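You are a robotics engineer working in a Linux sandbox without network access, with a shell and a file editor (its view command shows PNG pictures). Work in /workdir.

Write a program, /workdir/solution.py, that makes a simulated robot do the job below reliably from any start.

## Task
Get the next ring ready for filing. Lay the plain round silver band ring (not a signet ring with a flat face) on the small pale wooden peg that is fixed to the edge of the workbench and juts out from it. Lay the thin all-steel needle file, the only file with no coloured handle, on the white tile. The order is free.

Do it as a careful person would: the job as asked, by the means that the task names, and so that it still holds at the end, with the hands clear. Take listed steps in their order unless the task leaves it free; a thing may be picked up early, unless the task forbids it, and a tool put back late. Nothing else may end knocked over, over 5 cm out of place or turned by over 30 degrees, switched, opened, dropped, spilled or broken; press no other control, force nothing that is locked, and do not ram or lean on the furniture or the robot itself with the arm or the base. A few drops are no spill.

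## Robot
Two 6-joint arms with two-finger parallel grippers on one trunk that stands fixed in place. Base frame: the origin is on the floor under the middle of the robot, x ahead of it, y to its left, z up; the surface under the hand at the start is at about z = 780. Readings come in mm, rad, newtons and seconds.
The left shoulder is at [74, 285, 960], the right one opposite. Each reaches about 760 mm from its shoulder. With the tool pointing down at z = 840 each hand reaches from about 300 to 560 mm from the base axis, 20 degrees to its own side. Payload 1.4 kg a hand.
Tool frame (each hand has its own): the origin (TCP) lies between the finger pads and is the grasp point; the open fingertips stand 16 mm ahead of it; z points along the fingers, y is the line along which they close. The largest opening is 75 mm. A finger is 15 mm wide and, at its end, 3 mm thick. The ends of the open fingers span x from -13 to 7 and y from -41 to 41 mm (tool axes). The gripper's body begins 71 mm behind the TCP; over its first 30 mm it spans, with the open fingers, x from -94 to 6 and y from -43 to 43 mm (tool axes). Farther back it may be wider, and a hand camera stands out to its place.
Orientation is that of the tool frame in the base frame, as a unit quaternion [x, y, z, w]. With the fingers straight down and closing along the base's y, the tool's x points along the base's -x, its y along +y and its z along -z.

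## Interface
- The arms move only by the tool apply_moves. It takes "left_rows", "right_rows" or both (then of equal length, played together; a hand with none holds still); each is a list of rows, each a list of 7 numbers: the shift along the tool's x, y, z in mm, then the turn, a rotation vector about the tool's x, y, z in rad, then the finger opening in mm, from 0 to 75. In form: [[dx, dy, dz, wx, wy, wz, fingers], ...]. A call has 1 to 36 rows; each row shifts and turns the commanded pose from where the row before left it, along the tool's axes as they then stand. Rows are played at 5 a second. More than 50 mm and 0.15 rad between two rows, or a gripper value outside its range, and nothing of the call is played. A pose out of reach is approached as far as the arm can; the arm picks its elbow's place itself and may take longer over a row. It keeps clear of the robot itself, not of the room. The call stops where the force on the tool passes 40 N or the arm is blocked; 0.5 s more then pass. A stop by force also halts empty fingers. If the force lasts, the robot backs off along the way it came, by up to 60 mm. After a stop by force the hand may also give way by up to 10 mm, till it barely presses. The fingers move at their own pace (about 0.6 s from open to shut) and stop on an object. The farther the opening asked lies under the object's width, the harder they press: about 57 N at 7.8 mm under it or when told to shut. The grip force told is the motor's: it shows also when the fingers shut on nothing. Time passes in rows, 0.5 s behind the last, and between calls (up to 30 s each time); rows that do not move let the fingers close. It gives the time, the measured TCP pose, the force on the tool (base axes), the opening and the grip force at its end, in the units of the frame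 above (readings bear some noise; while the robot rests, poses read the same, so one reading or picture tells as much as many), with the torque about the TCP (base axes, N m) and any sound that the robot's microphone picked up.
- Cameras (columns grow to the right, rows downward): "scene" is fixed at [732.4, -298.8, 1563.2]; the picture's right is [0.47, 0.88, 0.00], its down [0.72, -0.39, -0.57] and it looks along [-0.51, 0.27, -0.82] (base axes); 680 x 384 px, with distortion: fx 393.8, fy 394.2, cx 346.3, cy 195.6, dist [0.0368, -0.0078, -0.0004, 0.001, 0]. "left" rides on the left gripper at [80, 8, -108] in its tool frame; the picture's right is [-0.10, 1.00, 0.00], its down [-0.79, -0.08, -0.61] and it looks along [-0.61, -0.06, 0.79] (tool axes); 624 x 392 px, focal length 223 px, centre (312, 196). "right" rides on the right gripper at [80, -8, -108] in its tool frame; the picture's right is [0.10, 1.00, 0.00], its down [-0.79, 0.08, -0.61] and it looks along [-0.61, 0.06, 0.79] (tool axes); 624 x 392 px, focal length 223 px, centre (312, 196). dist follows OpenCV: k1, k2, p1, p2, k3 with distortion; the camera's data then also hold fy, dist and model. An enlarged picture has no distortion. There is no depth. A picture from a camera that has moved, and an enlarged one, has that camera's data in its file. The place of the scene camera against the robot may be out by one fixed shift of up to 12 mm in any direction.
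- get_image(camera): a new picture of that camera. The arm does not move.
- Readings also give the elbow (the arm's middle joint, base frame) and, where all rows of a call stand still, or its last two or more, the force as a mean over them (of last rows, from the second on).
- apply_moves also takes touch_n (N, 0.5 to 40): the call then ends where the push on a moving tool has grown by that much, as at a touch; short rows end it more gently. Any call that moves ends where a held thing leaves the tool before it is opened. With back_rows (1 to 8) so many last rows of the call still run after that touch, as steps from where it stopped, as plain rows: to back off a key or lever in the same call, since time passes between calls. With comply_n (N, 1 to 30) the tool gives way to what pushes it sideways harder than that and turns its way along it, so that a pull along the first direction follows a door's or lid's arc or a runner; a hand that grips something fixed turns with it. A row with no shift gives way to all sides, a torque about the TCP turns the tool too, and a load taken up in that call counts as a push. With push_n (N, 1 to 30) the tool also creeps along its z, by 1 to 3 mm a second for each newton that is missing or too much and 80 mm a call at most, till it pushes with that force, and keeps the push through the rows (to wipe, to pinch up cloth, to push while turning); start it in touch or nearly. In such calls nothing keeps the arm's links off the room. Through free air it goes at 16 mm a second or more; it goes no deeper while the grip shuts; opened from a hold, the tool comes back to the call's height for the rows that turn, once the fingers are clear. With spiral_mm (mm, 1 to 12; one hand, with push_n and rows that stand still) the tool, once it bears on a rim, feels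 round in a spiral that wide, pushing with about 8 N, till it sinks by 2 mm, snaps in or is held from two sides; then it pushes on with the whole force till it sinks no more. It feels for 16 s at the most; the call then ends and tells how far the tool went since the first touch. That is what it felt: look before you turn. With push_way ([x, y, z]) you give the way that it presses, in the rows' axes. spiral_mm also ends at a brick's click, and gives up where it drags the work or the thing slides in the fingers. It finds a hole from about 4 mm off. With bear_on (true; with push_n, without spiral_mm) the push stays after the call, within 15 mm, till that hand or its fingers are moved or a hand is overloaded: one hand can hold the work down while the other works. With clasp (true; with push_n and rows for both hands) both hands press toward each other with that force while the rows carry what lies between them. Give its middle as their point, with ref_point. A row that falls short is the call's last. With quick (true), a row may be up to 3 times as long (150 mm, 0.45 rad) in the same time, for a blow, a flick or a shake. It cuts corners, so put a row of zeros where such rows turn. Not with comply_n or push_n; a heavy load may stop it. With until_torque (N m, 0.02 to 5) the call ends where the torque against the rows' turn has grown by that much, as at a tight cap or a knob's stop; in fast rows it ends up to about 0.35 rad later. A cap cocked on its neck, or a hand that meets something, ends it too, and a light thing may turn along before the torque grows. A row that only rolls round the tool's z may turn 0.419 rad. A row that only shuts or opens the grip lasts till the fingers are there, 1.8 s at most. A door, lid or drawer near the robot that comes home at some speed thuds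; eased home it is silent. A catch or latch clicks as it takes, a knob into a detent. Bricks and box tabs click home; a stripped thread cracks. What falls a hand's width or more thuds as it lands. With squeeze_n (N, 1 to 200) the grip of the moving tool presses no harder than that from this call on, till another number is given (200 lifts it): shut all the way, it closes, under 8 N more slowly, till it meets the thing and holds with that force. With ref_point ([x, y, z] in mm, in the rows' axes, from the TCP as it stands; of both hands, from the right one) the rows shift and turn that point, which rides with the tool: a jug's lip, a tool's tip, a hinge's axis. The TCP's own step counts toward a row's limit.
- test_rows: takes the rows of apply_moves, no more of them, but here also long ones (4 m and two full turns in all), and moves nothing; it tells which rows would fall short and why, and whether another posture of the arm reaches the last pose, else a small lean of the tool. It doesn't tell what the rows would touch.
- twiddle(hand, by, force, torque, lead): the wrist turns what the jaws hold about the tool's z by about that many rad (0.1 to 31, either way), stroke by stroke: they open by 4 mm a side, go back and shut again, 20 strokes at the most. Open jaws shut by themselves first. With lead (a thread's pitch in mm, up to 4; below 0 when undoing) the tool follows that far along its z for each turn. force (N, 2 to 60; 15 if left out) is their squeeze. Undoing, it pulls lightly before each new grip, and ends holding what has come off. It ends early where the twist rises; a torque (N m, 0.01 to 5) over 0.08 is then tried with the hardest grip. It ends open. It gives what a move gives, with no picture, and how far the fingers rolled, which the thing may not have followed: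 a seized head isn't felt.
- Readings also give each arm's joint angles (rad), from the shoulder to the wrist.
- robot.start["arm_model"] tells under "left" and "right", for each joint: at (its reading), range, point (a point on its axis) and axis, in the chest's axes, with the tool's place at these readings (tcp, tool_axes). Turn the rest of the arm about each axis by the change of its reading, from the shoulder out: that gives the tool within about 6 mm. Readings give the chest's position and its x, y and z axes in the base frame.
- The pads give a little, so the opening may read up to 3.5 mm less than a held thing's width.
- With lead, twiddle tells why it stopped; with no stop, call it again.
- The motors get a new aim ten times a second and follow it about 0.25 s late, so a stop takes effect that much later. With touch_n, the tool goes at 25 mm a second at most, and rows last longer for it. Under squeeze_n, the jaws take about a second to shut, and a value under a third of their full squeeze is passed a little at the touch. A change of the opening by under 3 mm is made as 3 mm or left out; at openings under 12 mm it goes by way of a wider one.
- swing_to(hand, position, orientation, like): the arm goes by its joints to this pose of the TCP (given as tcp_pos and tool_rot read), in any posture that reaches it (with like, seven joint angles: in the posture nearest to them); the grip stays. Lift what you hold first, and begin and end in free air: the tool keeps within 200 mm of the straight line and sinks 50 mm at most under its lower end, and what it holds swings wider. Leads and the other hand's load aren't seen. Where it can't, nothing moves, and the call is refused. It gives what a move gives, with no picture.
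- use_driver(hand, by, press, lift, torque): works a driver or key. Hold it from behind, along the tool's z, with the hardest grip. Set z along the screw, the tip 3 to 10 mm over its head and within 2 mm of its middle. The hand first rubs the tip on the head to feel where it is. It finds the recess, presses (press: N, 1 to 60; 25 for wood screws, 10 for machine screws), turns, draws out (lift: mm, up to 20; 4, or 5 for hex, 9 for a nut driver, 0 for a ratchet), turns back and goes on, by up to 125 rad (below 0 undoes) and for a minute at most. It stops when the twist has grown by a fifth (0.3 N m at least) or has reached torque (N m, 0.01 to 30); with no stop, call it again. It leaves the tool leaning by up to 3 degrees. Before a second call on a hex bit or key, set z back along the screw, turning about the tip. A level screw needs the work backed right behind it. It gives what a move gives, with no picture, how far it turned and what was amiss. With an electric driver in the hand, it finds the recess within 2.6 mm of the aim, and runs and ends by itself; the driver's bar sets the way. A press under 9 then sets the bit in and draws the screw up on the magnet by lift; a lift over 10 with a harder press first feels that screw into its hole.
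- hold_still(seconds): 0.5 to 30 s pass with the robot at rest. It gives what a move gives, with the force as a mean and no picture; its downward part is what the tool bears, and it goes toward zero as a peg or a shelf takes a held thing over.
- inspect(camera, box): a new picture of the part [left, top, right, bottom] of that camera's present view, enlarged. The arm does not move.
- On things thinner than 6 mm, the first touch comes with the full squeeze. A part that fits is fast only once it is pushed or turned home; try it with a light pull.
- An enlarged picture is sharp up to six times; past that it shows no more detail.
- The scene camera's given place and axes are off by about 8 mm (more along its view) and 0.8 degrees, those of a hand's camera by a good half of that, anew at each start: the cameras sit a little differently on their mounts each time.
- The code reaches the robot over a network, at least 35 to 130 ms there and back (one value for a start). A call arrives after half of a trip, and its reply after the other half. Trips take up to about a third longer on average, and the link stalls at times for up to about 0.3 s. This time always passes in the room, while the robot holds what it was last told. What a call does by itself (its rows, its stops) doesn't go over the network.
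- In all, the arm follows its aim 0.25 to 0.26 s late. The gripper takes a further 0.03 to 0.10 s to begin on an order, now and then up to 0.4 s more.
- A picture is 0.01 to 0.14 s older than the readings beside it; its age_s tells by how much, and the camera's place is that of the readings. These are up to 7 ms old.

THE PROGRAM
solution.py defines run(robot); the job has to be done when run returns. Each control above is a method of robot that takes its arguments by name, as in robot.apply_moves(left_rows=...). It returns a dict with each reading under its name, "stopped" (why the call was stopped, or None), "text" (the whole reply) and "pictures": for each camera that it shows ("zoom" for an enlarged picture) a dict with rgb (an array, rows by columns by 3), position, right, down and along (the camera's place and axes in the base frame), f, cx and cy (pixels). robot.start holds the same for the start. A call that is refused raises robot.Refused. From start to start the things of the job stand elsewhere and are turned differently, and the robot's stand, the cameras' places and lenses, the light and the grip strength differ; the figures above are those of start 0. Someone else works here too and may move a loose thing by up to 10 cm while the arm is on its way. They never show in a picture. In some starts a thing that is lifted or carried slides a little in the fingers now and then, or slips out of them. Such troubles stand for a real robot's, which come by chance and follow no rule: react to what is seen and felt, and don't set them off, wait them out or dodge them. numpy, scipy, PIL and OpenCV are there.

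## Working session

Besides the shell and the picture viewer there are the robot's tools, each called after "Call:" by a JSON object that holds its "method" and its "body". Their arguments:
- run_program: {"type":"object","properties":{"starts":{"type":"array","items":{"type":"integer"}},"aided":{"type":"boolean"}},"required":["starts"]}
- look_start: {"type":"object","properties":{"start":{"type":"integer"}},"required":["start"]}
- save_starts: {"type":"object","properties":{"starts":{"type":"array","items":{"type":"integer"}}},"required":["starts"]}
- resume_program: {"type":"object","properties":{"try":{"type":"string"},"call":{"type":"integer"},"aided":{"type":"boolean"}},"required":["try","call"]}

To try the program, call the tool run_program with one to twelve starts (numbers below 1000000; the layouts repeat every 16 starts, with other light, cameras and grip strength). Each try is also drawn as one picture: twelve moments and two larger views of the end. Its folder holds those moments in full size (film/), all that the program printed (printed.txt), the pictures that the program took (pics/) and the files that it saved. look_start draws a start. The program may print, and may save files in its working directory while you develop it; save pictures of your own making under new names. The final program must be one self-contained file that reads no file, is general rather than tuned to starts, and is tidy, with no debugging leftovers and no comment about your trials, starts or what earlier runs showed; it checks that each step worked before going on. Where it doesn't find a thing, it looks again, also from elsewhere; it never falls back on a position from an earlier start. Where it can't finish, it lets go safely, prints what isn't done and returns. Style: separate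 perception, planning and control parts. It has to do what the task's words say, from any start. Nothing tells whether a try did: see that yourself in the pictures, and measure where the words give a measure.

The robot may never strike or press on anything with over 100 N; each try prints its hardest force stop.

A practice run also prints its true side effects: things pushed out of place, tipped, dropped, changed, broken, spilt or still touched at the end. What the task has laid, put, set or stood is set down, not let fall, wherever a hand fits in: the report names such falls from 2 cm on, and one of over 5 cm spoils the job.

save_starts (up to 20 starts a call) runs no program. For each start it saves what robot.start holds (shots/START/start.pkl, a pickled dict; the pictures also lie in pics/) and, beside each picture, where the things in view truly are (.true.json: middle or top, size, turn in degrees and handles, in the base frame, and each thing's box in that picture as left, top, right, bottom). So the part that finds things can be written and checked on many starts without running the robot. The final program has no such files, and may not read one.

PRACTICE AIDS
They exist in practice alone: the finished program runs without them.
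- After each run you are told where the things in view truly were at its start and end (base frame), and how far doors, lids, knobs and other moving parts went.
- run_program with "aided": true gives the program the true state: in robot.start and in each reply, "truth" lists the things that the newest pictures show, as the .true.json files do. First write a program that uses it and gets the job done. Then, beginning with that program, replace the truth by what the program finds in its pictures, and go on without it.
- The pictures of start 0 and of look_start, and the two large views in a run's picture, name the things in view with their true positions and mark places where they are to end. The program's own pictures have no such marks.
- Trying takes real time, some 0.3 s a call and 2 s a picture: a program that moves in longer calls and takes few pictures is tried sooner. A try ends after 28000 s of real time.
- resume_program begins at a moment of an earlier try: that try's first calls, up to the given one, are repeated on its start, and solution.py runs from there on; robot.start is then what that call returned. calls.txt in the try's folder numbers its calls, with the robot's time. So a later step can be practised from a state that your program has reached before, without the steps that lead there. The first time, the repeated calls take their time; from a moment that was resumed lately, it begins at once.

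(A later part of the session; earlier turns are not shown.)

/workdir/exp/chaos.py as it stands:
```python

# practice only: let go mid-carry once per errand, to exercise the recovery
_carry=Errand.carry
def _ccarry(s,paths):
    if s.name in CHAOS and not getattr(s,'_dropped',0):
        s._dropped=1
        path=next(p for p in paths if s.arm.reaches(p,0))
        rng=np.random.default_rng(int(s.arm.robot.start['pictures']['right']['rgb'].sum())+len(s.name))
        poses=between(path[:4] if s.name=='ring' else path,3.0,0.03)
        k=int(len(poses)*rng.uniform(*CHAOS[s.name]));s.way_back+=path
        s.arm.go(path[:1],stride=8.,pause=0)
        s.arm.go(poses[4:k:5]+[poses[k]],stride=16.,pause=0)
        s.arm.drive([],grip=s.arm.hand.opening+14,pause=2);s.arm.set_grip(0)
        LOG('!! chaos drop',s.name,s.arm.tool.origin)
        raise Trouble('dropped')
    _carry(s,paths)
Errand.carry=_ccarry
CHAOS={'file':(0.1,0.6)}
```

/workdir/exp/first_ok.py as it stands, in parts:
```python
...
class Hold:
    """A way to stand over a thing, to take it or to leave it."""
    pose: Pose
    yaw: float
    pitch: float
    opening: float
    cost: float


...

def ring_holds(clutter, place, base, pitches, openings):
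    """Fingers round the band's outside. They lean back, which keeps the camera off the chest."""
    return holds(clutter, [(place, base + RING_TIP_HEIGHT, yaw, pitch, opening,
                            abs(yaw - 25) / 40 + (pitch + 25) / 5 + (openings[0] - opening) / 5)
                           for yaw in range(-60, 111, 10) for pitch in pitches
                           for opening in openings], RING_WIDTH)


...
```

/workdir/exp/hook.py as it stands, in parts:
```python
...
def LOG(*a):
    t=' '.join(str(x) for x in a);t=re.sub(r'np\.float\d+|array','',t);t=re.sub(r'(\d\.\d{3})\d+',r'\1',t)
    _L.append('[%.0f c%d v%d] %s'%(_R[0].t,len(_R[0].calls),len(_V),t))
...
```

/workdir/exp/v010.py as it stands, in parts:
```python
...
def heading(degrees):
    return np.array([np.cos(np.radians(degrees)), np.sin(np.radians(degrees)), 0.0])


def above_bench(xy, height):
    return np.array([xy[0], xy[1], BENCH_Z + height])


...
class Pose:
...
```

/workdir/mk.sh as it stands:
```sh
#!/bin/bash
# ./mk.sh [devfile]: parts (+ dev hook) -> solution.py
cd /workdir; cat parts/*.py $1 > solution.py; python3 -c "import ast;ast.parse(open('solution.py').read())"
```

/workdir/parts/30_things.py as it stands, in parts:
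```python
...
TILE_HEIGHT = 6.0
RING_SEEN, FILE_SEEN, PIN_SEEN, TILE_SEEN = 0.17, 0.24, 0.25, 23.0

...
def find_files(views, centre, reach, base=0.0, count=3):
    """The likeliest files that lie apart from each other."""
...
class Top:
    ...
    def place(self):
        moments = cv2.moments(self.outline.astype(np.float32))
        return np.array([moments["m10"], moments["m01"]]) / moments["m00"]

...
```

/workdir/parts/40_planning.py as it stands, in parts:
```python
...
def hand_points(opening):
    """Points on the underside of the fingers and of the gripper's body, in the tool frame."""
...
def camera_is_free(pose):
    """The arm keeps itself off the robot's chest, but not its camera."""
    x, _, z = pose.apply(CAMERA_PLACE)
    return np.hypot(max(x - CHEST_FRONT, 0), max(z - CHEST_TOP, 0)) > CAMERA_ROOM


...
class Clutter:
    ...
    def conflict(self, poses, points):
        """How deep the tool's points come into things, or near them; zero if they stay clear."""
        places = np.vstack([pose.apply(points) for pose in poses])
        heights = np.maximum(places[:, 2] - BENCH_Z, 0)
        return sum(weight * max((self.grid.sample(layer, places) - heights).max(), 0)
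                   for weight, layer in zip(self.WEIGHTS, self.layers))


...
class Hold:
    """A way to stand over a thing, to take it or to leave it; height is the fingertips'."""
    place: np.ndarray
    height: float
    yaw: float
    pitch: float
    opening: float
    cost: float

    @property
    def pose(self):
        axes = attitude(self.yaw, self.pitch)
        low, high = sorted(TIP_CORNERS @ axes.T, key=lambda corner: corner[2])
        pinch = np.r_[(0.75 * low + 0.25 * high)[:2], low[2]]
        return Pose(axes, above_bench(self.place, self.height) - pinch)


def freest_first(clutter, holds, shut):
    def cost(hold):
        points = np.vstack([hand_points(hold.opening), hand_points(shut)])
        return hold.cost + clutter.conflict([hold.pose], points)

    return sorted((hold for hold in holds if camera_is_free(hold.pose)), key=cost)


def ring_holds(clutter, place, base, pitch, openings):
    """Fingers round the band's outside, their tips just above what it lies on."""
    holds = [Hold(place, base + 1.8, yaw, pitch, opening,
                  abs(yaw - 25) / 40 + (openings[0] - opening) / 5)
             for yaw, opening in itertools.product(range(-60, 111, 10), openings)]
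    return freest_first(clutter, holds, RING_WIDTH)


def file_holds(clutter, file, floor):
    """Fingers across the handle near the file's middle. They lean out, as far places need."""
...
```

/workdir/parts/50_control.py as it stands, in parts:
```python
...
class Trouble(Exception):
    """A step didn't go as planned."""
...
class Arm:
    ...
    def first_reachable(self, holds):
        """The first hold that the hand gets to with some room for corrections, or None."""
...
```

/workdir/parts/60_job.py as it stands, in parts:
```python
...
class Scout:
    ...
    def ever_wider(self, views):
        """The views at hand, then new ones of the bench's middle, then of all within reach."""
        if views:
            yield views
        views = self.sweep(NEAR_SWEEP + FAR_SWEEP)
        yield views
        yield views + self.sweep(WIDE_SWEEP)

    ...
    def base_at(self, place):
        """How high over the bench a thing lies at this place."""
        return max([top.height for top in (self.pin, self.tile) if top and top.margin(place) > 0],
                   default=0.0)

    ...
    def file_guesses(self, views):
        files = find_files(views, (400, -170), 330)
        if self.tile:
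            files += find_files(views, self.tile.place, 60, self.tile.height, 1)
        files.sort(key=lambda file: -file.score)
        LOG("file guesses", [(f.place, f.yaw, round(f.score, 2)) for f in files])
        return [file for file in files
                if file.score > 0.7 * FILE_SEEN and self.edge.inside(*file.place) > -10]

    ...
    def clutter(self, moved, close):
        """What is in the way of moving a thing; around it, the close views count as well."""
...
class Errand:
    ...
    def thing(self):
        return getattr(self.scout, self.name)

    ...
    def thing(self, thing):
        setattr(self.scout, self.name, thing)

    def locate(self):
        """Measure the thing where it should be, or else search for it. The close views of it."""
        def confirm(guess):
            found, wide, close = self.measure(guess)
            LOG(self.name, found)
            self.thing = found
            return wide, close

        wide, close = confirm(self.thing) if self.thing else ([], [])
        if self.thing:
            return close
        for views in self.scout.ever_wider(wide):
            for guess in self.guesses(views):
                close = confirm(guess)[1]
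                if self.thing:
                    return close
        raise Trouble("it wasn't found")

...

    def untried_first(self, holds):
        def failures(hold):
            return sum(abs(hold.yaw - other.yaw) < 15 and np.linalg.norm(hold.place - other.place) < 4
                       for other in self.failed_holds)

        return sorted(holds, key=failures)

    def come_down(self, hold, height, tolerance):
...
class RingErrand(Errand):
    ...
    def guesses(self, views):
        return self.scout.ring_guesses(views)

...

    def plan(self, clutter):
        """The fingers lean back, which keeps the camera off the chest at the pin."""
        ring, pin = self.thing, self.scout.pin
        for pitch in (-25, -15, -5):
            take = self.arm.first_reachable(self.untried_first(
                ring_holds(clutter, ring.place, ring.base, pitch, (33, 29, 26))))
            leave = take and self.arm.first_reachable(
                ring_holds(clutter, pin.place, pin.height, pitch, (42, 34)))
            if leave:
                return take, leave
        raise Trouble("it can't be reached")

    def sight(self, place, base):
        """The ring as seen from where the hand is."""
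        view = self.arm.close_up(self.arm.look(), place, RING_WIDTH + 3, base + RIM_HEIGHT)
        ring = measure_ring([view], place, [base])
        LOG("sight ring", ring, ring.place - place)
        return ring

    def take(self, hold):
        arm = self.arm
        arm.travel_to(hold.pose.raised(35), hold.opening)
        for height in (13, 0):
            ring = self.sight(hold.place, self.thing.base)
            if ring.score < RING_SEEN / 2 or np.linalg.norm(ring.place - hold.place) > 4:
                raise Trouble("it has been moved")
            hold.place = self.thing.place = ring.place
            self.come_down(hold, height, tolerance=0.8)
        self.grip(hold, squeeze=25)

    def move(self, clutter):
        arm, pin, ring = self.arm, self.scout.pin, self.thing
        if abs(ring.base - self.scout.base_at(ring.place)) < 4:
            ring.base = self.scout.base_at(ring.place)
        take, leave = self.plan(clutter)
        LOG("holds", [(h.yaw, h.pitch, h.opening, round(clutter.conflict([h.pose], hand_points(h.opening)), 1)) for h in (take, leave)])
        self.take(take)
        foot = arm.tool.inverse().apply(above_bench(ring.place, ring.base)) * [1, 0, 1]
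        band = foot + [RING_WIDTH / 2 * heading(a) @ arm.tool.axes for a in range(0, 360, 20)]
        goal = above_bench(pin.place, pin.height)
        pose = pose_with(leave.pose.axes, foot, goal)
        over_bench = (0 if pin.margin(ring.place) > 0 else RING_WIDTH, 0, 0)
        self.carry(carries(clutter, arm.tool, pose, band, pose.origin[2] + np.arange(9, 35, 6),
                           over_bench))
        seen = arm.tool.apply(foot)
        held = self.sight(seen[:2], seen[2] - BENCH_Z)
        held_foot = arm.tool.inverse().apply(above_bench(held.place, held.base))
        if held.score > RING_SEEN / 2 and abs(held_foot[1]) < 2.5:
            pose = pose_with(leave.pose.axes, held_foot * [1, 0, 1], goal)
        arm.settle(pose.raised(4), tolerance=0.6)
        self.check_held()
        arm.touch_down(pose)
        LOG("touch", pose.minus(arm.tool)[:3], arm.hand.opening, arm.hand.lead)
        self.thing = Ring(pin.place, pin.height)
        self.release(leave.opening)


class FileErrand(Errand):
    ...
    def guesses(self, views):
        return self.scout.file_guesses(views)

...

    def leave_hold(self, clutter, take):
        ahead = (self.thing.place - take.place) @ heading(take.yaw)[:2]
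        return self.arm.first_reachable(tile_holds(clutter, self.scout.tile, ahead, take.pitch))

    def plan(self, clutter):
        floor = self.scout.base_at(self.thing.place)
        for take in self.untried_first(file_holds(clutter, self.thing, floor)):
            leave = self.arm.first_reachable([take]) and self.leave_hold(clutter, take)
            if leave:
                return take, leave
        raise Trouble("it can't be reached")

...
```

```bash
cd /workdir; python3 - <<'E'
def sub(p,old,new):
    s=open(p).read();assert s.count(old)==1,(p,old,s.count(old));open(p,'w').write(s.replace(old,new))
P='parts/40_planning.py'
sub(P,'''    def cost(hold):
        points = np.vstack([hand_points(hold.opening), hand_points(shut)])
        return hold.cost + clutter.conflict([hold.pose], points)

    return sorted((hold for hold in holds if camera_is_free(hold.pose)), key=cost)
''','''    holds = [hold for hold in holds if camera_is_free(hold.pose)]
    for hold in holds:
        points = np.vstack([hand_points(hold.opening), hand_points(shut)])
        hold.cost += clutter.conflict([hold.pose], points)
    return sorted(holds, key=lambda hold: hold.cost)
''')
sub(P,'''def ring_holds(clutter, place, base, pitch, openings):
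    """Fingers round the band's outside, their tips just above what it lies on."""
    holds = [Hold(place, base + 1.8, yaw, pitch, opening,
                  abs(yaw - 25) / 40 + (openings[0] - opening) / 5)
             for yaw, opening in itertools.product(range(-60, 111, 10), openings)]
''','''def ring_holds(clutter, place, base, pitches, openings):
    """Fingers round the band, just above what it lies on. They lean back, as the pin needs."""
    holds = [Hold(place, base + 1.8, yaw, pitch, opening,
                  abs(yaw - 22) / 40 + (pitches[0] - pitch) / 2 + (openings[0] - opening) / 5)
             for yaw, pitch, opening in itertools.product(range(-60, 111, 5), pitches, openings)]
''')
J='parts/60_job.py'
sub(J,'''    def untried_first(self, holds):
        def failures(hold):
            return sum(abs(hold.yaw - other.yaw) < 15 and np.linalg.norm(hold.place - other.place) < 4
                       for other in self.failed_holds)

        return sorted(holds, key=failures)
''','''    def plan(self, clutter):
        """The best holds to take the thing with and to leave it with."""
        def cost(hold):
            return hold.cost + 15 * sum(map(hold.is_like, self.failed_holds))

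        for take in sorted(self.take_holds(clutter), key=cost):
            leave = self.arm.first_reachable([take]) and self.leave_hold(clutter, take)
            if leave:
                LOG("holds", [(h.yaw, h.pitch, h.opening, round(clutter.conflict([h.pose], hand_points(h.opening)), 1)) for h in (take, leave)], round(float(np.linalg.norm(take.place - self.thing.place))))
                return take, leave
        raise Trouble("it can't be reached")
''')
sub(P,'''        return Pose(axes, above_bench(self.place, self.height) - pinch)
''','''        return Pose(axes, above_bench(self.place, self.height) - pinch)

    def is_like(self, other):
        return abs(self.yaw - other.yaw) < 8 and np.linalg.norm(self.place - other.place) < 5
''')
s=open(J).read()
a=s.index('    def plan(self, clutter):\n        """The fingers lean back');b=s.index('    def sight(self, place, base)')
s=s[:a]+'''    def take_holds(self, clutter):
        return ring_holds(clutter, self.thing.place, self.thing.base, (-25, -31), (33, 29, 26))

    def leave_hold(self, clutter, take):
        pin = self.scout.pin
        holds = ring_holds(clutter, pin.place, pin.height, [take.pitch], (42, 34))
        return self.arm.first_reachable(holds)

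'''+s[b:]
a=s.index('    def plan(self, clutter):\n        floor =');b=s.index('    def take(self, hold):\n        arm, known')
s=s[:a]+s[b:]
s=s.replace('''    def leave_hold(self, clutter, take):
        ahead =''','''    def take_holds(self, clutter):
        return file_holds(clutter, self.thing, self.scout.base_at(self.thing.place))

    def leave_hold(self, clutter, take):
        ahead =''')
import re
s=re.sub(r'        take, leave = self.plan\(clutter\)\n        LOG\("holds".*\n','        take, leave = self.plan(clutter)\n',s)
open(J,'w').write(s)
sub(J,'''        wide, close = confirm(self.thing) if self.thing else ([], [])
        if self.thing:
            return close
        for views in self.scout.ever_wider(wide):
            for guess in self.guesses(views):
''','''        def is_far(guess):
            return expected is not None and np.linalg.norm(guess.place - expected.place) > 120

        expected = self.thing
        wide, close = confirm(expected) if expected else ([], [])
        if self.thing:
            return close
        for views in self.scout.ever_wider(wide):
            for guess in sorted(self.guesses(views), key=is_far):
''')
sub(J,"files = find_files(views, (400, -170), 330)","files = find_files(views, (400, -170), 330, count=4)")
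sub(J,"if file.score > 0.7 * FILE_SEEN and","if file.score > FILE_SEEN / 2 and")
sub('parts/30_things.py',"0.17, 0.24, 0.25, 23.0","0.17, 0.25, 0.25, 23.0")
E
sed -n '/^class Errand/,/^class FileErrand/p' parts/60_job.py | grep -v LOG | head -130; sed -i "s/^CHAOS=.*/CHAOS={'file':(0.3,0.95)}/" exp/chaos.py; ./mk.sh "exp/hook.py exp/chaos.py"
```

```text
class Errand:
    """Bringing one thing to its place: find it, move it, look again, until it lies there."""

    ATTEMPTS = 8
    name = words = widths = None

    def __init__(self, scout):
        self.scout, self.arm = scout, scout.arm
        self.way_back = []
        self.failed_holds = []

    @property
    def thing(self):
        return getattr(self.scout, self.name)

    @thing.setter
    def thing(self, thing):
        setattr(self.scout, self.name, thing)

    def locate(self):
        """Measure the thing where it should be, or else search for it. The close views of it."""
        def confirm(guess):
            found, wide, close = self.measure(guess)
            self.thing = found
            return wide, close

        def is_far(guess):
            return expected is not None and np.linalg.norm(guess.place - expected.place) > 120

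        expected = self.thing
        wide, close = confirm(expected) if expected else ([], [])
        if self.thing:
            return close
        for views in self.scout.ever_wider(wide):
            for guess in sorted(self.guesses(views), key=is_far):
                close = confirm(guess)[1]
                if self.thing:
                    return close
        raise Trouble("it wasn't found")

    def holding(self):
        return self.arm.hand.grip == 0 and self.widths[0] < self.arm.hand.opening < self.widths[1]

    def plan(self, clutter):
        """The best holds to take the thing with and to leave it with."""
        def cost(hold):
            return hold.cost + 15 * sum(map(hold.is_like, self.failed_holds))

        for take in sorted(self.take_holds(clutter), key=cost):
            leave = self.arm.first_reachable([take]) and self.leave_hold(clutter, take)
            if leave:
                return take, leave
        raise Trouble("it can't be reached")

    def come_down(self, hold, height, tolerance):
        miss = self.arm.settle(hold.pose.raised(height), tolerance)
        if miss > 3.5 + height / 5:
            self.failed_holds.append(hold)
            raise Trouble("something is in the fingers' way")

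    def grip(self, hold, squeeze):
        self.arm.set_grip(0, squeeze_n=squeeze)
        if not self.holding():
            self.failed_holds.append(hold)
            raise Trouble("the fingers didn't close on it")
        self.way_back = [self.arm.tool]

    def check_held(self):
        if not self.holding():
            raise Trouble("it isn't in the fingers")

    def carry(self, paths):
        path = next((path for path in paths if self.arm.reaches(path, 0)), None)
        if path is None:
            raise Trouble("no way to carry it was found")
        self.way_back += path
        self.arm.go(path[:1], stride=8.0, pause=0)
        self.check_held()
        self.arm.go(path[1:], stride=15.0)
        self.check_held()

    def release(self, opening):
        self.way_back = []
        self.arm.set_grip(opening)
        self.arm.nudge(np.r_[0, 0, 25, 0, 0, 0])

    def put_back(self):
        """Set down what is still held where it came from, or note where it was lost."""
        arm, way = self.arm, self.way_back
        if self.holding():
            arm.set_grip(0)
        if not self.holding():
            self.thing.place = arm.tool.apply(TIP_CORNERS.mean(0))[:2]
            return
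        here = arm.tool
        gone = [np.linalg.norm((pose.origin - way[0].origin)[:2]) for pose in way + [here]]
        behind = [pose for pose, far in zip(way[1:], gone[1:]) if far <= gone[-1]]
        if behind:
            arm.go([here.raised(behind[-1].origin[2] - here.origin[2])] + behind[::-1])
        arm.touch_down(way[0])

    def recover(self):
        """After trouble, get the hand empty and clear."""
        if self.way_back:
            with contextlib.suppress(Trouble):
                self.put_back()
        self.arm.relax()
        self.release(self.arm.hand.grip or min(self.arm.hand.opening + 14, WIDE_OPEN))

    def do(self):
        """Returns once the thing has been seen in its place."""
        for attempt in range(self.ATTEMPTS + 1):
            close = self.locate()
            if self.is_done():
                return
            try:
                if attempt < self.ATTEMPTS:
                    self.move(self.scout.clutter(self.thing, close))
            except Trouble as trouble:
                self.recover()
        raise Trouble("every attempt failed")


class RingErrand(Errand):
    name, words, widths = "ring", "laying the ring on the bench pin", (RING_HEIGHT - 3, RING_WIDTH + 2)

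    def locate(self):
        self.scout.pin = self.scout.pin or self.scout.search_pin()
        return super().locate()
```

Call:
{"method": "run_program", "body": {"starts": [5,12,21,37]}}

```text
start 5: the program ran to its end; ended at 269 s after 260 calls; force stops 0; side effects: none; picture: runs/015_start5/film.png
truly, at the start (base frame, mm): plain band ring middle [211.0, -145.0, 785.0], turned 49.0 degrees; bench pin middle [198.0, -168.0, 786.0], turned -90.0 degrees; half-round needle file middle [245.0, -115.0, 782.0], turned 107.0 degrees; white tile top [575.0, -97.0, 786.0], turned -94.0 degrees; signet ring middle [254.0, 29.0, 792.0], turned -96.0 degrees; signet ring middle [283.0, -6.0, 791.0], turned -100.0 degrees; signet ring middle [299.0, -4.0, 790.0], turned 158.0 degrees; signet ring middle [267.0, 72.0, 790.0], turned -92.0 degrees; signet ring middle [268.0, -46.0, 788.0], turned 78.0 degrees; signet ring middle [281.0, -58.0, 789.0], turned -126.0 degrees; paintbrush middle [357.0, -38.0, 784.0], turned -147.0 degrees; brass wire brush middle [241.0, -223.0, 798.0], turned -165.0 degrees; tweezers arm middle [296.0, -251.0, 784.0], turned to 0.0 degrees (shut 0.0, open 4.0); steel tweezers middle [304.0, -247.0, 784.0], turned -1.0 degrees; flat-nose pliers middle [350.0, -228.0, 784.0], turned 9.0 degrees; flat-nose pliers handle middle [350.0, -217.0, 783.0], turned to 0.0 degrees (shut 0.0, open 28.0)
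truly, at the end (base frame, mm): plain band ring middle [198.0, -167.0, 797.0], turned 7.0 degrees; bench pin middle [198.0, -168.0, 786.0], turned -90.0 degrees; half-round needle file middle [578.0, -94.0, 788.0], turned 10.0 degrees; white tile top [575.0, -97.0, 786.0], turned -94.0 degrees; flat-nose pliers middle [350.0, -228.0, 784.0], turned 9.0 degrees; tweezers arm middle [296.0, -251.0, 784.0], turned to 0.0 degrees (shut 0.0, open 4.0); steel tweezers middle [304.0, -247.0, 784.0], turned -1.0 degrees; flat-nose pliers handle middle [350.0, -217.0, 783.0], turned to 0.0 degrees (shut 0.0, open 28.0); brass wire brush middle [241.0, -223.0, 798.0], turned -165.0 degrees; crucible shard middle [302.0, -186.0, 782.0], turned -90.0 degrees; soldering brick middle [281.0, -364.0, 798.0], turned -90.0 degrees; rouge bar middle [370.0, 370.0, 791.0], turned -75.0 degrees; red bottle cap middle [320.0, -145.0, 786.0], turned -90.0 degrees; flat needle file middle [445.0, -238.0, 783.0], turned -86.0 degrees; round needle file middle [467.0, -246.0, 783.0], turned -89.0 degrees; square needle file middle [489.0, -254.0, 783.0], turned -92.0 degrees
truly, parts that move: tweezers arm turns from 0 (shut) to 4 (open) degrees: 0 at the start, 0 to 0 on the way, 0 at the end; flat-nose pliers handle turns from 0 (shut) to 28 (open) degrees: 0 at the start, 0 to 0 on the way, 0 at the end; polisher switch turns from 13 (shut) to -13 (open) degrees: 13 at the start, 13 to 13 on the way, 13 at the end; polishing mop turns from 0 (shut) to 360 (open) degrees: -0 at the start, -0 to -0 on the way, -0 at the end; round-nose pliers handle turns from 0 (shut) to 28 (open) degrees: 0 at the start, 0 to 0 on the way, 0 at the end; catch drawer slides from 0 (shut) to 270 (open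) mm: 0 at the start, 0 to 0 on the way, 0 at the end

start 12: the program ran to its end; ended at 258 s after 196 calls; force stops 0; side effects: none; picture: runs/015_start12/film.png
truly, at the start (base frame, mm): plain band ring middle [224.0, -153.0, 785.0], turned 3.0 degrees; bench pin middle [198.0, -168.0, 786.0], turned -90.0 degrees; half-round needle file middle [245.0, -115.0, 782.0], turned 107.0 degrees; white tile top [575.0, -97.0, 786.0], turned -94.0 degrees; signet ring middle [283.0, -6.0, 791.0], turned -100.0 degrees; signet ring middle [299.0, -4.0, 790.0], turned 158.0 degrees; signet ring middle [268.0, -46.0, 788.0], turned 78.0 degrees; signet ring middle [254.0, 29.0, 792.0], turned -96.0 degrees; signet ring middle [281.0, -58.0, 789.0], turned -126.0 degrees; soldering brick middle [281.0, -364.0, 798.0], turned -90.0 degrees; signet ring middle [267.0, 72.0, 790.0], turned -92.0 degrees; paintbrush middle [357.0, -38.0, 784.0], turned -147.0 degrees; round-nose pliers handle middle [464.0, -411.0, 783.0], turned to 0.0 degrees (shut 0.0, open 28.0); round-nose pliers middle [470.0, -423.0, 784.0], turned 6.0 degrees; steel bench block middle [365.0, -530.0, 790.0], turned -82.0 degrees; red bottle cap middle [320.0, -145.0, 786.0], turned -90.0 degrees
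truly, at the end (base frame, mm): plain band ring middle [199.0, -167.0, 797.0], turned -2.0 degrees; bench pin middle [198.0, -168.0, 786.0], turned -90.0 degrees; half-round needle file middle [581.0, -95.0, 788.0], turned 10.0 degrees; white tile top [576.0, -99.0, 786.0], turned -93.0 degrees; tweezers arm middle [296.0, -251.0, 784.0], turned to 0.0 degrees (shut 0.0, open 4.0); steel tweezers middle [304.0, -247.0, 784.0], turned -1.0 degrees; flat-nose pliers middle [350.0, -228.0, 784.0], turned 9.0 degrees; flat-nose pliers handle middle [350.0, -217.0, 783.0], turned to 0.0 degrees (shut 0.0, open 28.0); brass wire brush middle [241.0, -224.0, 798.0], turned -165.0 degrees; crucible shard middle [302.0, -186.0, 782.0], turned -90.0 degrees; soldering brick middle [281.0, -364.0, 798.0], turned -90.0 degrees; rouge bar middle [370.0, 370.0, 791.0], turned -75.0 degrees; red bottle cap middle [320.0, -145.0, 786.0], turned -90.0 degrees; flat needle file middle [445.0, -238.0, 783.0], turned -86.0 degrees; round needle file middle [467.0, -246.0, 783.0], turned -89.0 degrees; polisher switch middle [456.0, 385.0, 809.0], turned to 13.0 degrees (shut 13.0, open -13.0)
truly, parts that move: round-nose pliers handle turns from 0 (shut) to 28 (open) degrees: 0 at the start, 0 to 0 on the way, 0 at the end; polisher switch turns from 13 (shut) to -13 (open) degrees: 13 at the start, 13 to 13 on the way, 13 at the end; polishing mop turns from 0 (shut) to 360 (open) degrees: -0 at the start, -0 to -0 on the way, -0 at the end; tweezers arm turns from 0 (shut) to 4 (open) degrees: 0 at the start, 0 to 0 on the way, 0 at the end; flat-nose pliers handle turns from 0 (shut) to 28 (open) degrees: 0 at the start, 0 to 0 on the way, 0 at the end; catch drawer slides from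 0 (shut) to 270 (open) mm: 0 at the start, 0 to 0 on the way, 0 at the end

start 21: the program ran to its end; ended at 303 s after 278 calls; force stops 0; side effects: none; picture: runs/015_start21/film.png
truly, at the start (base frame, mm): plain band ring middle [211.0, -145.0, 785.0], turned 49.0 degrees; bench pin middle [198.0, -168.0, 786.0], turned -90.0 degrees; half-round needle file middle [245.0, -115.0, 782.0], turned 107.0 degrees; white tile top [575.0, -97.0, 786.0], turned -94.0 degrees; signet ring middle [254.0, 29.0, 792.0], turned -96.0 degrees; signet ring middle [283.0, -6.0, 791.0], turned -100.0 degrees; signet ring middle [299.0, -4.0, 790.0], turned 158.0 degrees; signet ring middle [267.0, 72.0, 790.0], turned -92.0 degrees; soldering brick middle [281.0, -364.0, 798.0], turned -90.0 degrees; signet ring middle [268.0, -46.0, 788.0], turned 78.0 degrees; tweezers arm middle [296.0, -251.0, 784.0], turned to 0.0 degrees (shut 0.0, open 4.0); steel tweezers middle [304.0, -247.0, 784.0], turned -1.0 degrees; signet ring middle [281.0, -58.0, 789.0], turned -126.0 degrees; brass wire brush middle [241.0, -224.0, 798.0], turned -165.0 degrees; paintbrush middle [357.0, -38.0, 784.0], turned -147.0 degrees; flat-nose pliers middle [350.0, -228.0, 784.0], turned 9.0 degrees
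truly, at the end (base frame, mm): plain band ring middle [198.0, -167.0, 797.0], turned 6.0 degrees; bench pin middle [198.0, -168.0, 786.0], turned -90.0 degrees; half-round needle file middle [581.0, -93.0, 788.0], turned 10.0 degrees; white tile top [575.0, -98.0, 786.0], turned -94.0 degrees; flat-nose pliers middle [350.0, -228.0, 784.0], turned 9.0 degrees; tweezers arm middle [296.0, -251.0, 784.0], turned to 0.0 degrees (shut 0.0, open 4.0); steel tweezers middle [304.0, -247.0, 784.0], turned -1.0 degrees; flat-nose pliers handle middle [350.0, -217.0, 783.0], turned to 0.0 degrees (shut 0.0, open 28.0); brass wire brush middle [241.0, -224.0, 798.0], turned -165.0 degrees; crucible shard middle [302.0, -186.0, 782.0], turned -90.0 degrees; soldering brick middle [281.0, -364.0, 798.0], turned -90.0 degrees; rouge bar middle [370.0, 370.0, 791.0], turned -75.0 degrees; red bottle cap middle [320.0, -145.0, 786.0], turned -90.0 degrees; flat needle file middle [445.0, -238.0, 783.0], turned -86.0 degrees; round needle file middle [467.0, -246.0, 783.0], turned -89.0 degrees; square needle file middle [489.0, -254.0, 783.0], turned -92.0 degrees
truly, parts that move: tweezers arm turns from 0 (shut) to 4 (open) degrees: 0 at the start, 0 to 0 on the way, 0 at the end; flat-nose pliers handle turns from 0 (shut) to 28 (open) degrees: 0 at the start, 0 to 0 on the way, 0 at the end; polisher switch turns from 13 (shut) to -13 (open) degrees: 13 at the start, 13 to 13 on the way, 13 at the end; polishing mop turns from 0 (shut) to 360 (open) degrees: -0 at the start, -0 to -0 on the way, -0 at the end; round-nose pliers handle turns from 0 (shut) to 28 (open) degrees: 0 at the start, 0 to 0 on the way, 0 at the end; catch drawer slides from 0 (shut) to 270 (open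) mm: 0 at the start, 0 to 0 on the way, 0 at the end

start 37: the program ran to its end; ended at 334 s after 437 calls; force stops 0; side effects: none; picture: runs/015_start37/film.png
truly, at the start (base frame, mm): plain band ring middle [211.0, -145.0, 785.0], turned 49.0 degrees; bench pin middle [198.0, -168.0, 786.0], turned -90.0 degrees; half-round needle file middle [245.0, -115.0, 782.0], turned 107.0 degrees; white tile top [575.0, -97.0, 786.0], turned -94.0 degrees; soldering brick middle [281.0, -364.0, 798.0], turned -90.0 degrees; tweezers arm middle [296.0, -251.0, 784.0], turned to 0.0 degrees (shut 0.0, open 4.0); signet ring middle [254.0, 29.0, 792.0], turned -96.0 degrees; signet ring middle [283.0, -6.0, 791.0], turned -100.0 degrees; steel tweezers middle [304.0, -247.0, 784.0], turned -1.0 degrees; signet ring middle [299.0, -4.0, 790.0], turned 158.0 degrees; signet ring middle [267.0, 72.0, 790.0], turned -92.0 degrees; brass wire brush middle [241.0, -224.0, 798.0], turned -165.0 degrees; flat-nose pliers middle [350.0, -228.0, 784.0], turned 9.0 degrees; signet ring middle [268.0, -46.0, 788.0], turned 78.0 degrees; signet ring middle [281.0, -58.0, 789.0], turned -126.0 degrees; flat-nose pliers handle middle [350.0, -217.0, 783.0], turned to 0.0 degrees (shut 0.0, open 28.0)
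truly, at the end (base frame, mm): plain band ring middle [199.0, -167.0, 797.0], turned 17.0 degrees; bench pin middle [198.0, -168.0, 786.0], turned -90.0 degrees; half-round needle file middle [577.0, -94.0, 788.0], turned 10.0 degrees; white tile top [575.0, -97.0, 786.0], turned -94.0 degrees; flat-nose pliers middle [350.0, -228.0, 784.0], turned 9.0 degrees; tweezers arm middle [296.0, -251.0, 784.0], turned to 0.0 degrees (shut 0.0, open 4.0); steel tweezers middle [304.0, -247.0, 784.0], turned -1.0 degrees; flat-nose pliers handle middle [350.0, -217.0, 783.0], turned to 0.0 degrees (shut 0.0, open 28.0); brass wire brush middle [241.0, -224.0, 798.0], turned -165.0 degrees; crucible shard middle [302.0, -186.0, 782.0], turned -90.0 degrees; soldering brick middle [281.0, -364.0, 798.0], turned -90.0 degrees; rouge bar middle [370.0, 370.0, 791.0], turned -75.0 degrees; red bottle cap middle [320.0, -145.0, 786.0], turned -90.0 degrees; flat needle file middle [445.0, -238.0, 783.0], turned -86.0 degrees; round needle file middle [467.0, -246.0, 783.0], turned -89.0 degrees; square needle file middle [489.0, -254.0, 783.0], turned -92.0 degrees
truly, parts that move: tweezers arm turns from 0 (shut) to 4 (open) degrees: 0 at the start, 0 to 0 on the way, 0 at the end; flat-nose pliers handle turns from 0 (shut) to 28 (open) degrees: 0 at the start, 0 to 0 on the way, 0 at the end; polisher switch turns from 13 (shut) to -13 (open) degrees: 13 at the start, 13 to 13 on the way, 13 at the end; polishing mop turns from 0 (shut) to 360 (open) degrees: -0 at the start, -0 to -0 on the way, -0 at the end; round-nose pliers handle turns from 0 (shut) to 28 (open) degrees: 0 at the start, 0 to 0 on the way, 0 at the end; catch drawer slides from 0 (shut) to 270 (open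) mm: 0 at the start, 0 to 0 on the way, 0 at the end
```

```bash
cd /workdir; cat > brief.sh <<'E'
#!/bin/bash
for d in runs/$1_start*; do echo "== $d $(tail -1 $d/log.txt | cut -c1-40) $(cat $d/printed.txt | head -3)"; grep -E "!!|trouble|Trace|Error|None|holds" $d/log.txt | cut -c1-170; done
E
./brief.sh 015; sed -n 5,32p runs/015_start37/log.txt | cut -c1-170
```

```text
== runs/015_start12 [258 c196 v74] cpu 68.954 
[69 c51 v23] holds [(25, -25, 33, (2.6)), (20, -25, 42, (0.3))] 0
[121 c99 v41] holds [((106.0), 22, 20, (0.0)), (10, 22, 18, (3.2))] 12
[163 c123 v45] !! chaos drop file [ 476.  -103.5  844. ]
[163 c123 v45] trouble dropped 0.0
[176 c136 v51] file None
[194 c148 v57] holds [((9.0), 22, 14, (7.4)), (10, 22, 18, (3.2))] 32
[219 c165 v62] tile seen None 1.7
== runs/015_start21 [303 c278 v90] cpu 88.213 
[67 c102 v23] holds [(50, -31, 33, (2.3)), (10, -31, 42, (0.6))] 0
[129 c155 v41] holds [((106.0), 22, 20, (0.0)), (10, 22, 18, (3.2))] 12
[139 c161 v45] trouble it has been moved 19.9
[156 c175 v51] file None
[175 c187 v57] holds [((107.0), 22, 14, (5.8)), (10, 22, 18, (3.2))] 12
[208 c205 v61] !! chaos drop file [422.  -80.8 845.5]
[208 c205 v61] trouble dropped 0.0
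[221 c218 v67] file None
[239 c230 v73] holds [((9.5), 22, 14, (12.1)), (10, 22, 18, (3.2))] 12
== runs/015_start37 [334 c437 v94] cpu 80.375 
[66 c99 v23] holds [(50, -31, 33, (2.3)), (20, -31, 42, (0.6))] 0
[88 c113 v27] trouble something is in the fingers' way 33.3
[101 c193 v33] holds [(40, -31, 33, (17.0)), (20, -31, 42, (0.4))] 0
[125 c208 v37] trouble something is in the fingers' way 32.8
[138 c289 v43] holds [(50, -25, 33, (2.9)), (20, -25, 42, (0.4))] 0
[200 c342 v61] holds [((106.0), 22, 20, (0.0)), (10, 22, 18, (3.2))] 12
[235 c363 v65] !! chaos drop file [ 345.8 -112.7  843.9]
[235 c363 v65] trouble dropped 0.0
[248 c376 v71] file None
[266 c388 v77] holds [((45.0), 22, 20, (0.0)), (10, 22, 18, (3.2))] 12
== runs/015_start5 [269 c260 v74] cpu 69.444 
[67 c108 v23] holds [(50, -31, 33, (2.2)), (10, -31, 42, (2.0))] 0
[133 c163 v41] holds [((106.0), 22, 20, (0.0)), (10, 22, 18, (3.2))] 12
[172 c186 v45] !! chaos drop file [ 405.3 -106.6  843.2]
[172 c186 v45] trouble dropped 0.0
[185 c199 v51] file None
[204 c211 v57] holds [((10.5), 22, 20, (0.0)), (10, 22, 18, (3.2))] 12
[66 c49 v23] measured Ring(place=([ 207.2, -141.2]), base=(-0.5), score=0.377)
[66 c49 v23] ring Ring(place=([ 207.2, -141.2]), base=(-0.5), score=0.377)
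[66 c99 v23] holds [(50, -31, 33, (2.3)), (20, -31, 42, (0.6))] 0
[73 c102 v25] sight ring Ring(place=([ 207.2, -141.5]), base=0.0, score=0.387) [ 0.  -0.2]
[81 c107 v25] settled 13 [-0.3 -1.1  0.9] [-1.1 -1.6  0.6]
[81 c109 v27] sight ring Ring(place=([ 207.5, -141.2]), base=0.0, score=0.377) [0.2 0.2]
[88 c113 v27] settled 0 [ 1.6  1.8 -3.8] [  3.3   4.  -14.4]
[88 c113 v27] trouble something is in the fingers' way 33.3
[101 c127 v33] measured Ring(place=([ 207.2, -141. ]), base=(-2.0), score=0.376)
[101 c127 v33] ring Ring(place=([ 207.2, -141. ]), base=(-2.0), score=0.376)
[101 c193 v33] holds [(40, -31, 33, (17.0)), (20, -31, 42, (0.4))] 0
[109 c196 v35] sight ring Ring(place=([ 207.5, -141.8]), base=0.0, score=0.389) [ 0.2 -0.8]
[117 c201 v35] settled 13 [-0.5 -0.5  1.3] [-1.2 -0.7  2.3]
[117 c203 v37] sight ring Ring(place=([ 207.5, -141.2]), base=0.0, score=0.381) [0.  0.5]
[125 c208 v37] settled 0 [-1.6 -2.7 -1.6] [-7.4 -8.2 -9.3]
[125 c208 v37] trouble something is in the fingers' way 32.8
[138 c222 v43] measured Ring(place=([ 207.2, -141. ]), base=(-2.0), score=0.378)
[138 c222 v43] ring Ring(place=([ 207.2, -141. ]), base=(-2.0), score=0.378)
[138 c289 v43] holds [(50, -25, 33, (2.9)), (20, -25, 42, (0.4))] 0
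[146 c292 v45] sight ring Ring(place=([ 207.2, -142. ]), base=0.0, score=0.384) [ 0. -1.]
[155 c297 v45] settled 13 [ 0.1 -0.1  1.2] [0.4 1.3 0.1]
[155 c299 v47] sight ring Ring(place=([ 207.2, -141.8]), base=0.0, score=0.391) [0.  0.2]
[162 c304 v47] settled 0 [-0.2 -0.2  0.6] [-3.9 -1.2 -0.7]
[165 c305 v47] grip 20.5 [-0.6 -0.1  0.5]
[165 c306 v47] carry [([ 210.4, -138.6,  817.7]), ([ 210.4, -138.6,  817.7]), ([ 215.3, -150.9,  817.7]), ([ 220.3, -163.1,  817.7]), ([ 199.3, -163.1,  817.7])]
[169 c310 v49] sight ring Ring(place=([ 197.4, -168.8]), base=(18.976), score=0.271) [ 1.2 -1.2]
[179 c317 v49] touch [-0.4 -1.3 -0.2] 20.4 [-1.7  0.  -5. ]
[192 c330 v55] measured Ring(place=([ 195.1, -162.7]), base=(10.0), score=0.381)
```

```bash
cd /workdir; python3 - <<'E'
def sub(p,old,new):
    s=open(p).read();assert s.count(old)==1,(p,old,s.count(old));open(p,'w').write(s.replace(old,new))
P='parts/40_planning.py'
sub(P,'''    """A way to stand over a thing, to take it or to leave it; height is the fingertips'."""
''','''    """A way to stand over a thing, to take it or to leave it.

    The fingertips are at the height, and pinch that far ahead of the place.
    """
''')
sub(P,'''    cost: float

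''','''    cost: float
    ahead: float = 0.0

''')
sub(P,'''above_bench(self.place, self.height) - pinch)''','''above_bench(self.place, self.height) + self.ahead * heading(self.yaw) - pinch)''')
sub(P,'''def ring_holds(clutter, place, base, pitches, openings):''','''def ring_holds(clutter, place, base, pitches, openings, shifts):''')
sub(P,'''    holds = [Hold(place, base + 1.8, yaw, pitch, opening,
                  abs(yaw - 22) / 40 + (pitches[0] - pitch) / 2 + (openings[0] - opening) / 5)
             for yaw, pitch, opening in itertools.product(range(-60, 111, 5), pitches, openings)]
''','''    holds = []
    for yaw, pitch, opening, ahead in itertools.product(range(-60, 111, 5), pitches, openings, shifts):
        cost = abs(yaw - 22) / 40 + (pitches[0] - pitch) / 2 + (openings[0] - opening) / 5
        holds.append(Hold(place, base + 1.8, yaw, pitch, opening, cost + abs(ahead) / 2, ahead))
''')
J='parts/60_job.py'
sub(J,'''        return ring_holds(clutter, self.thing.place, self.thing.base, (-25, -31), (33, 29, 26))
''','''        ring = self.thing
        return ring_holds(clutter, ring.place, ring.base, (-25, -31), (33, 29, 26), (0, 3))
''')
sub(J,"[take.pitch], (42, 34))","[take.pitch], (42, 34), [take.ahead])")
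sub(J,"[(h.yaw, h.pitch, h.opening, round(clutter","[(h.yaw, h.pitch, h.opening, h.ahead, round(clutter")
E
./mk.sh exp/hook.py; cp -r parts exp/parts_016
```

```text
(no output)
```

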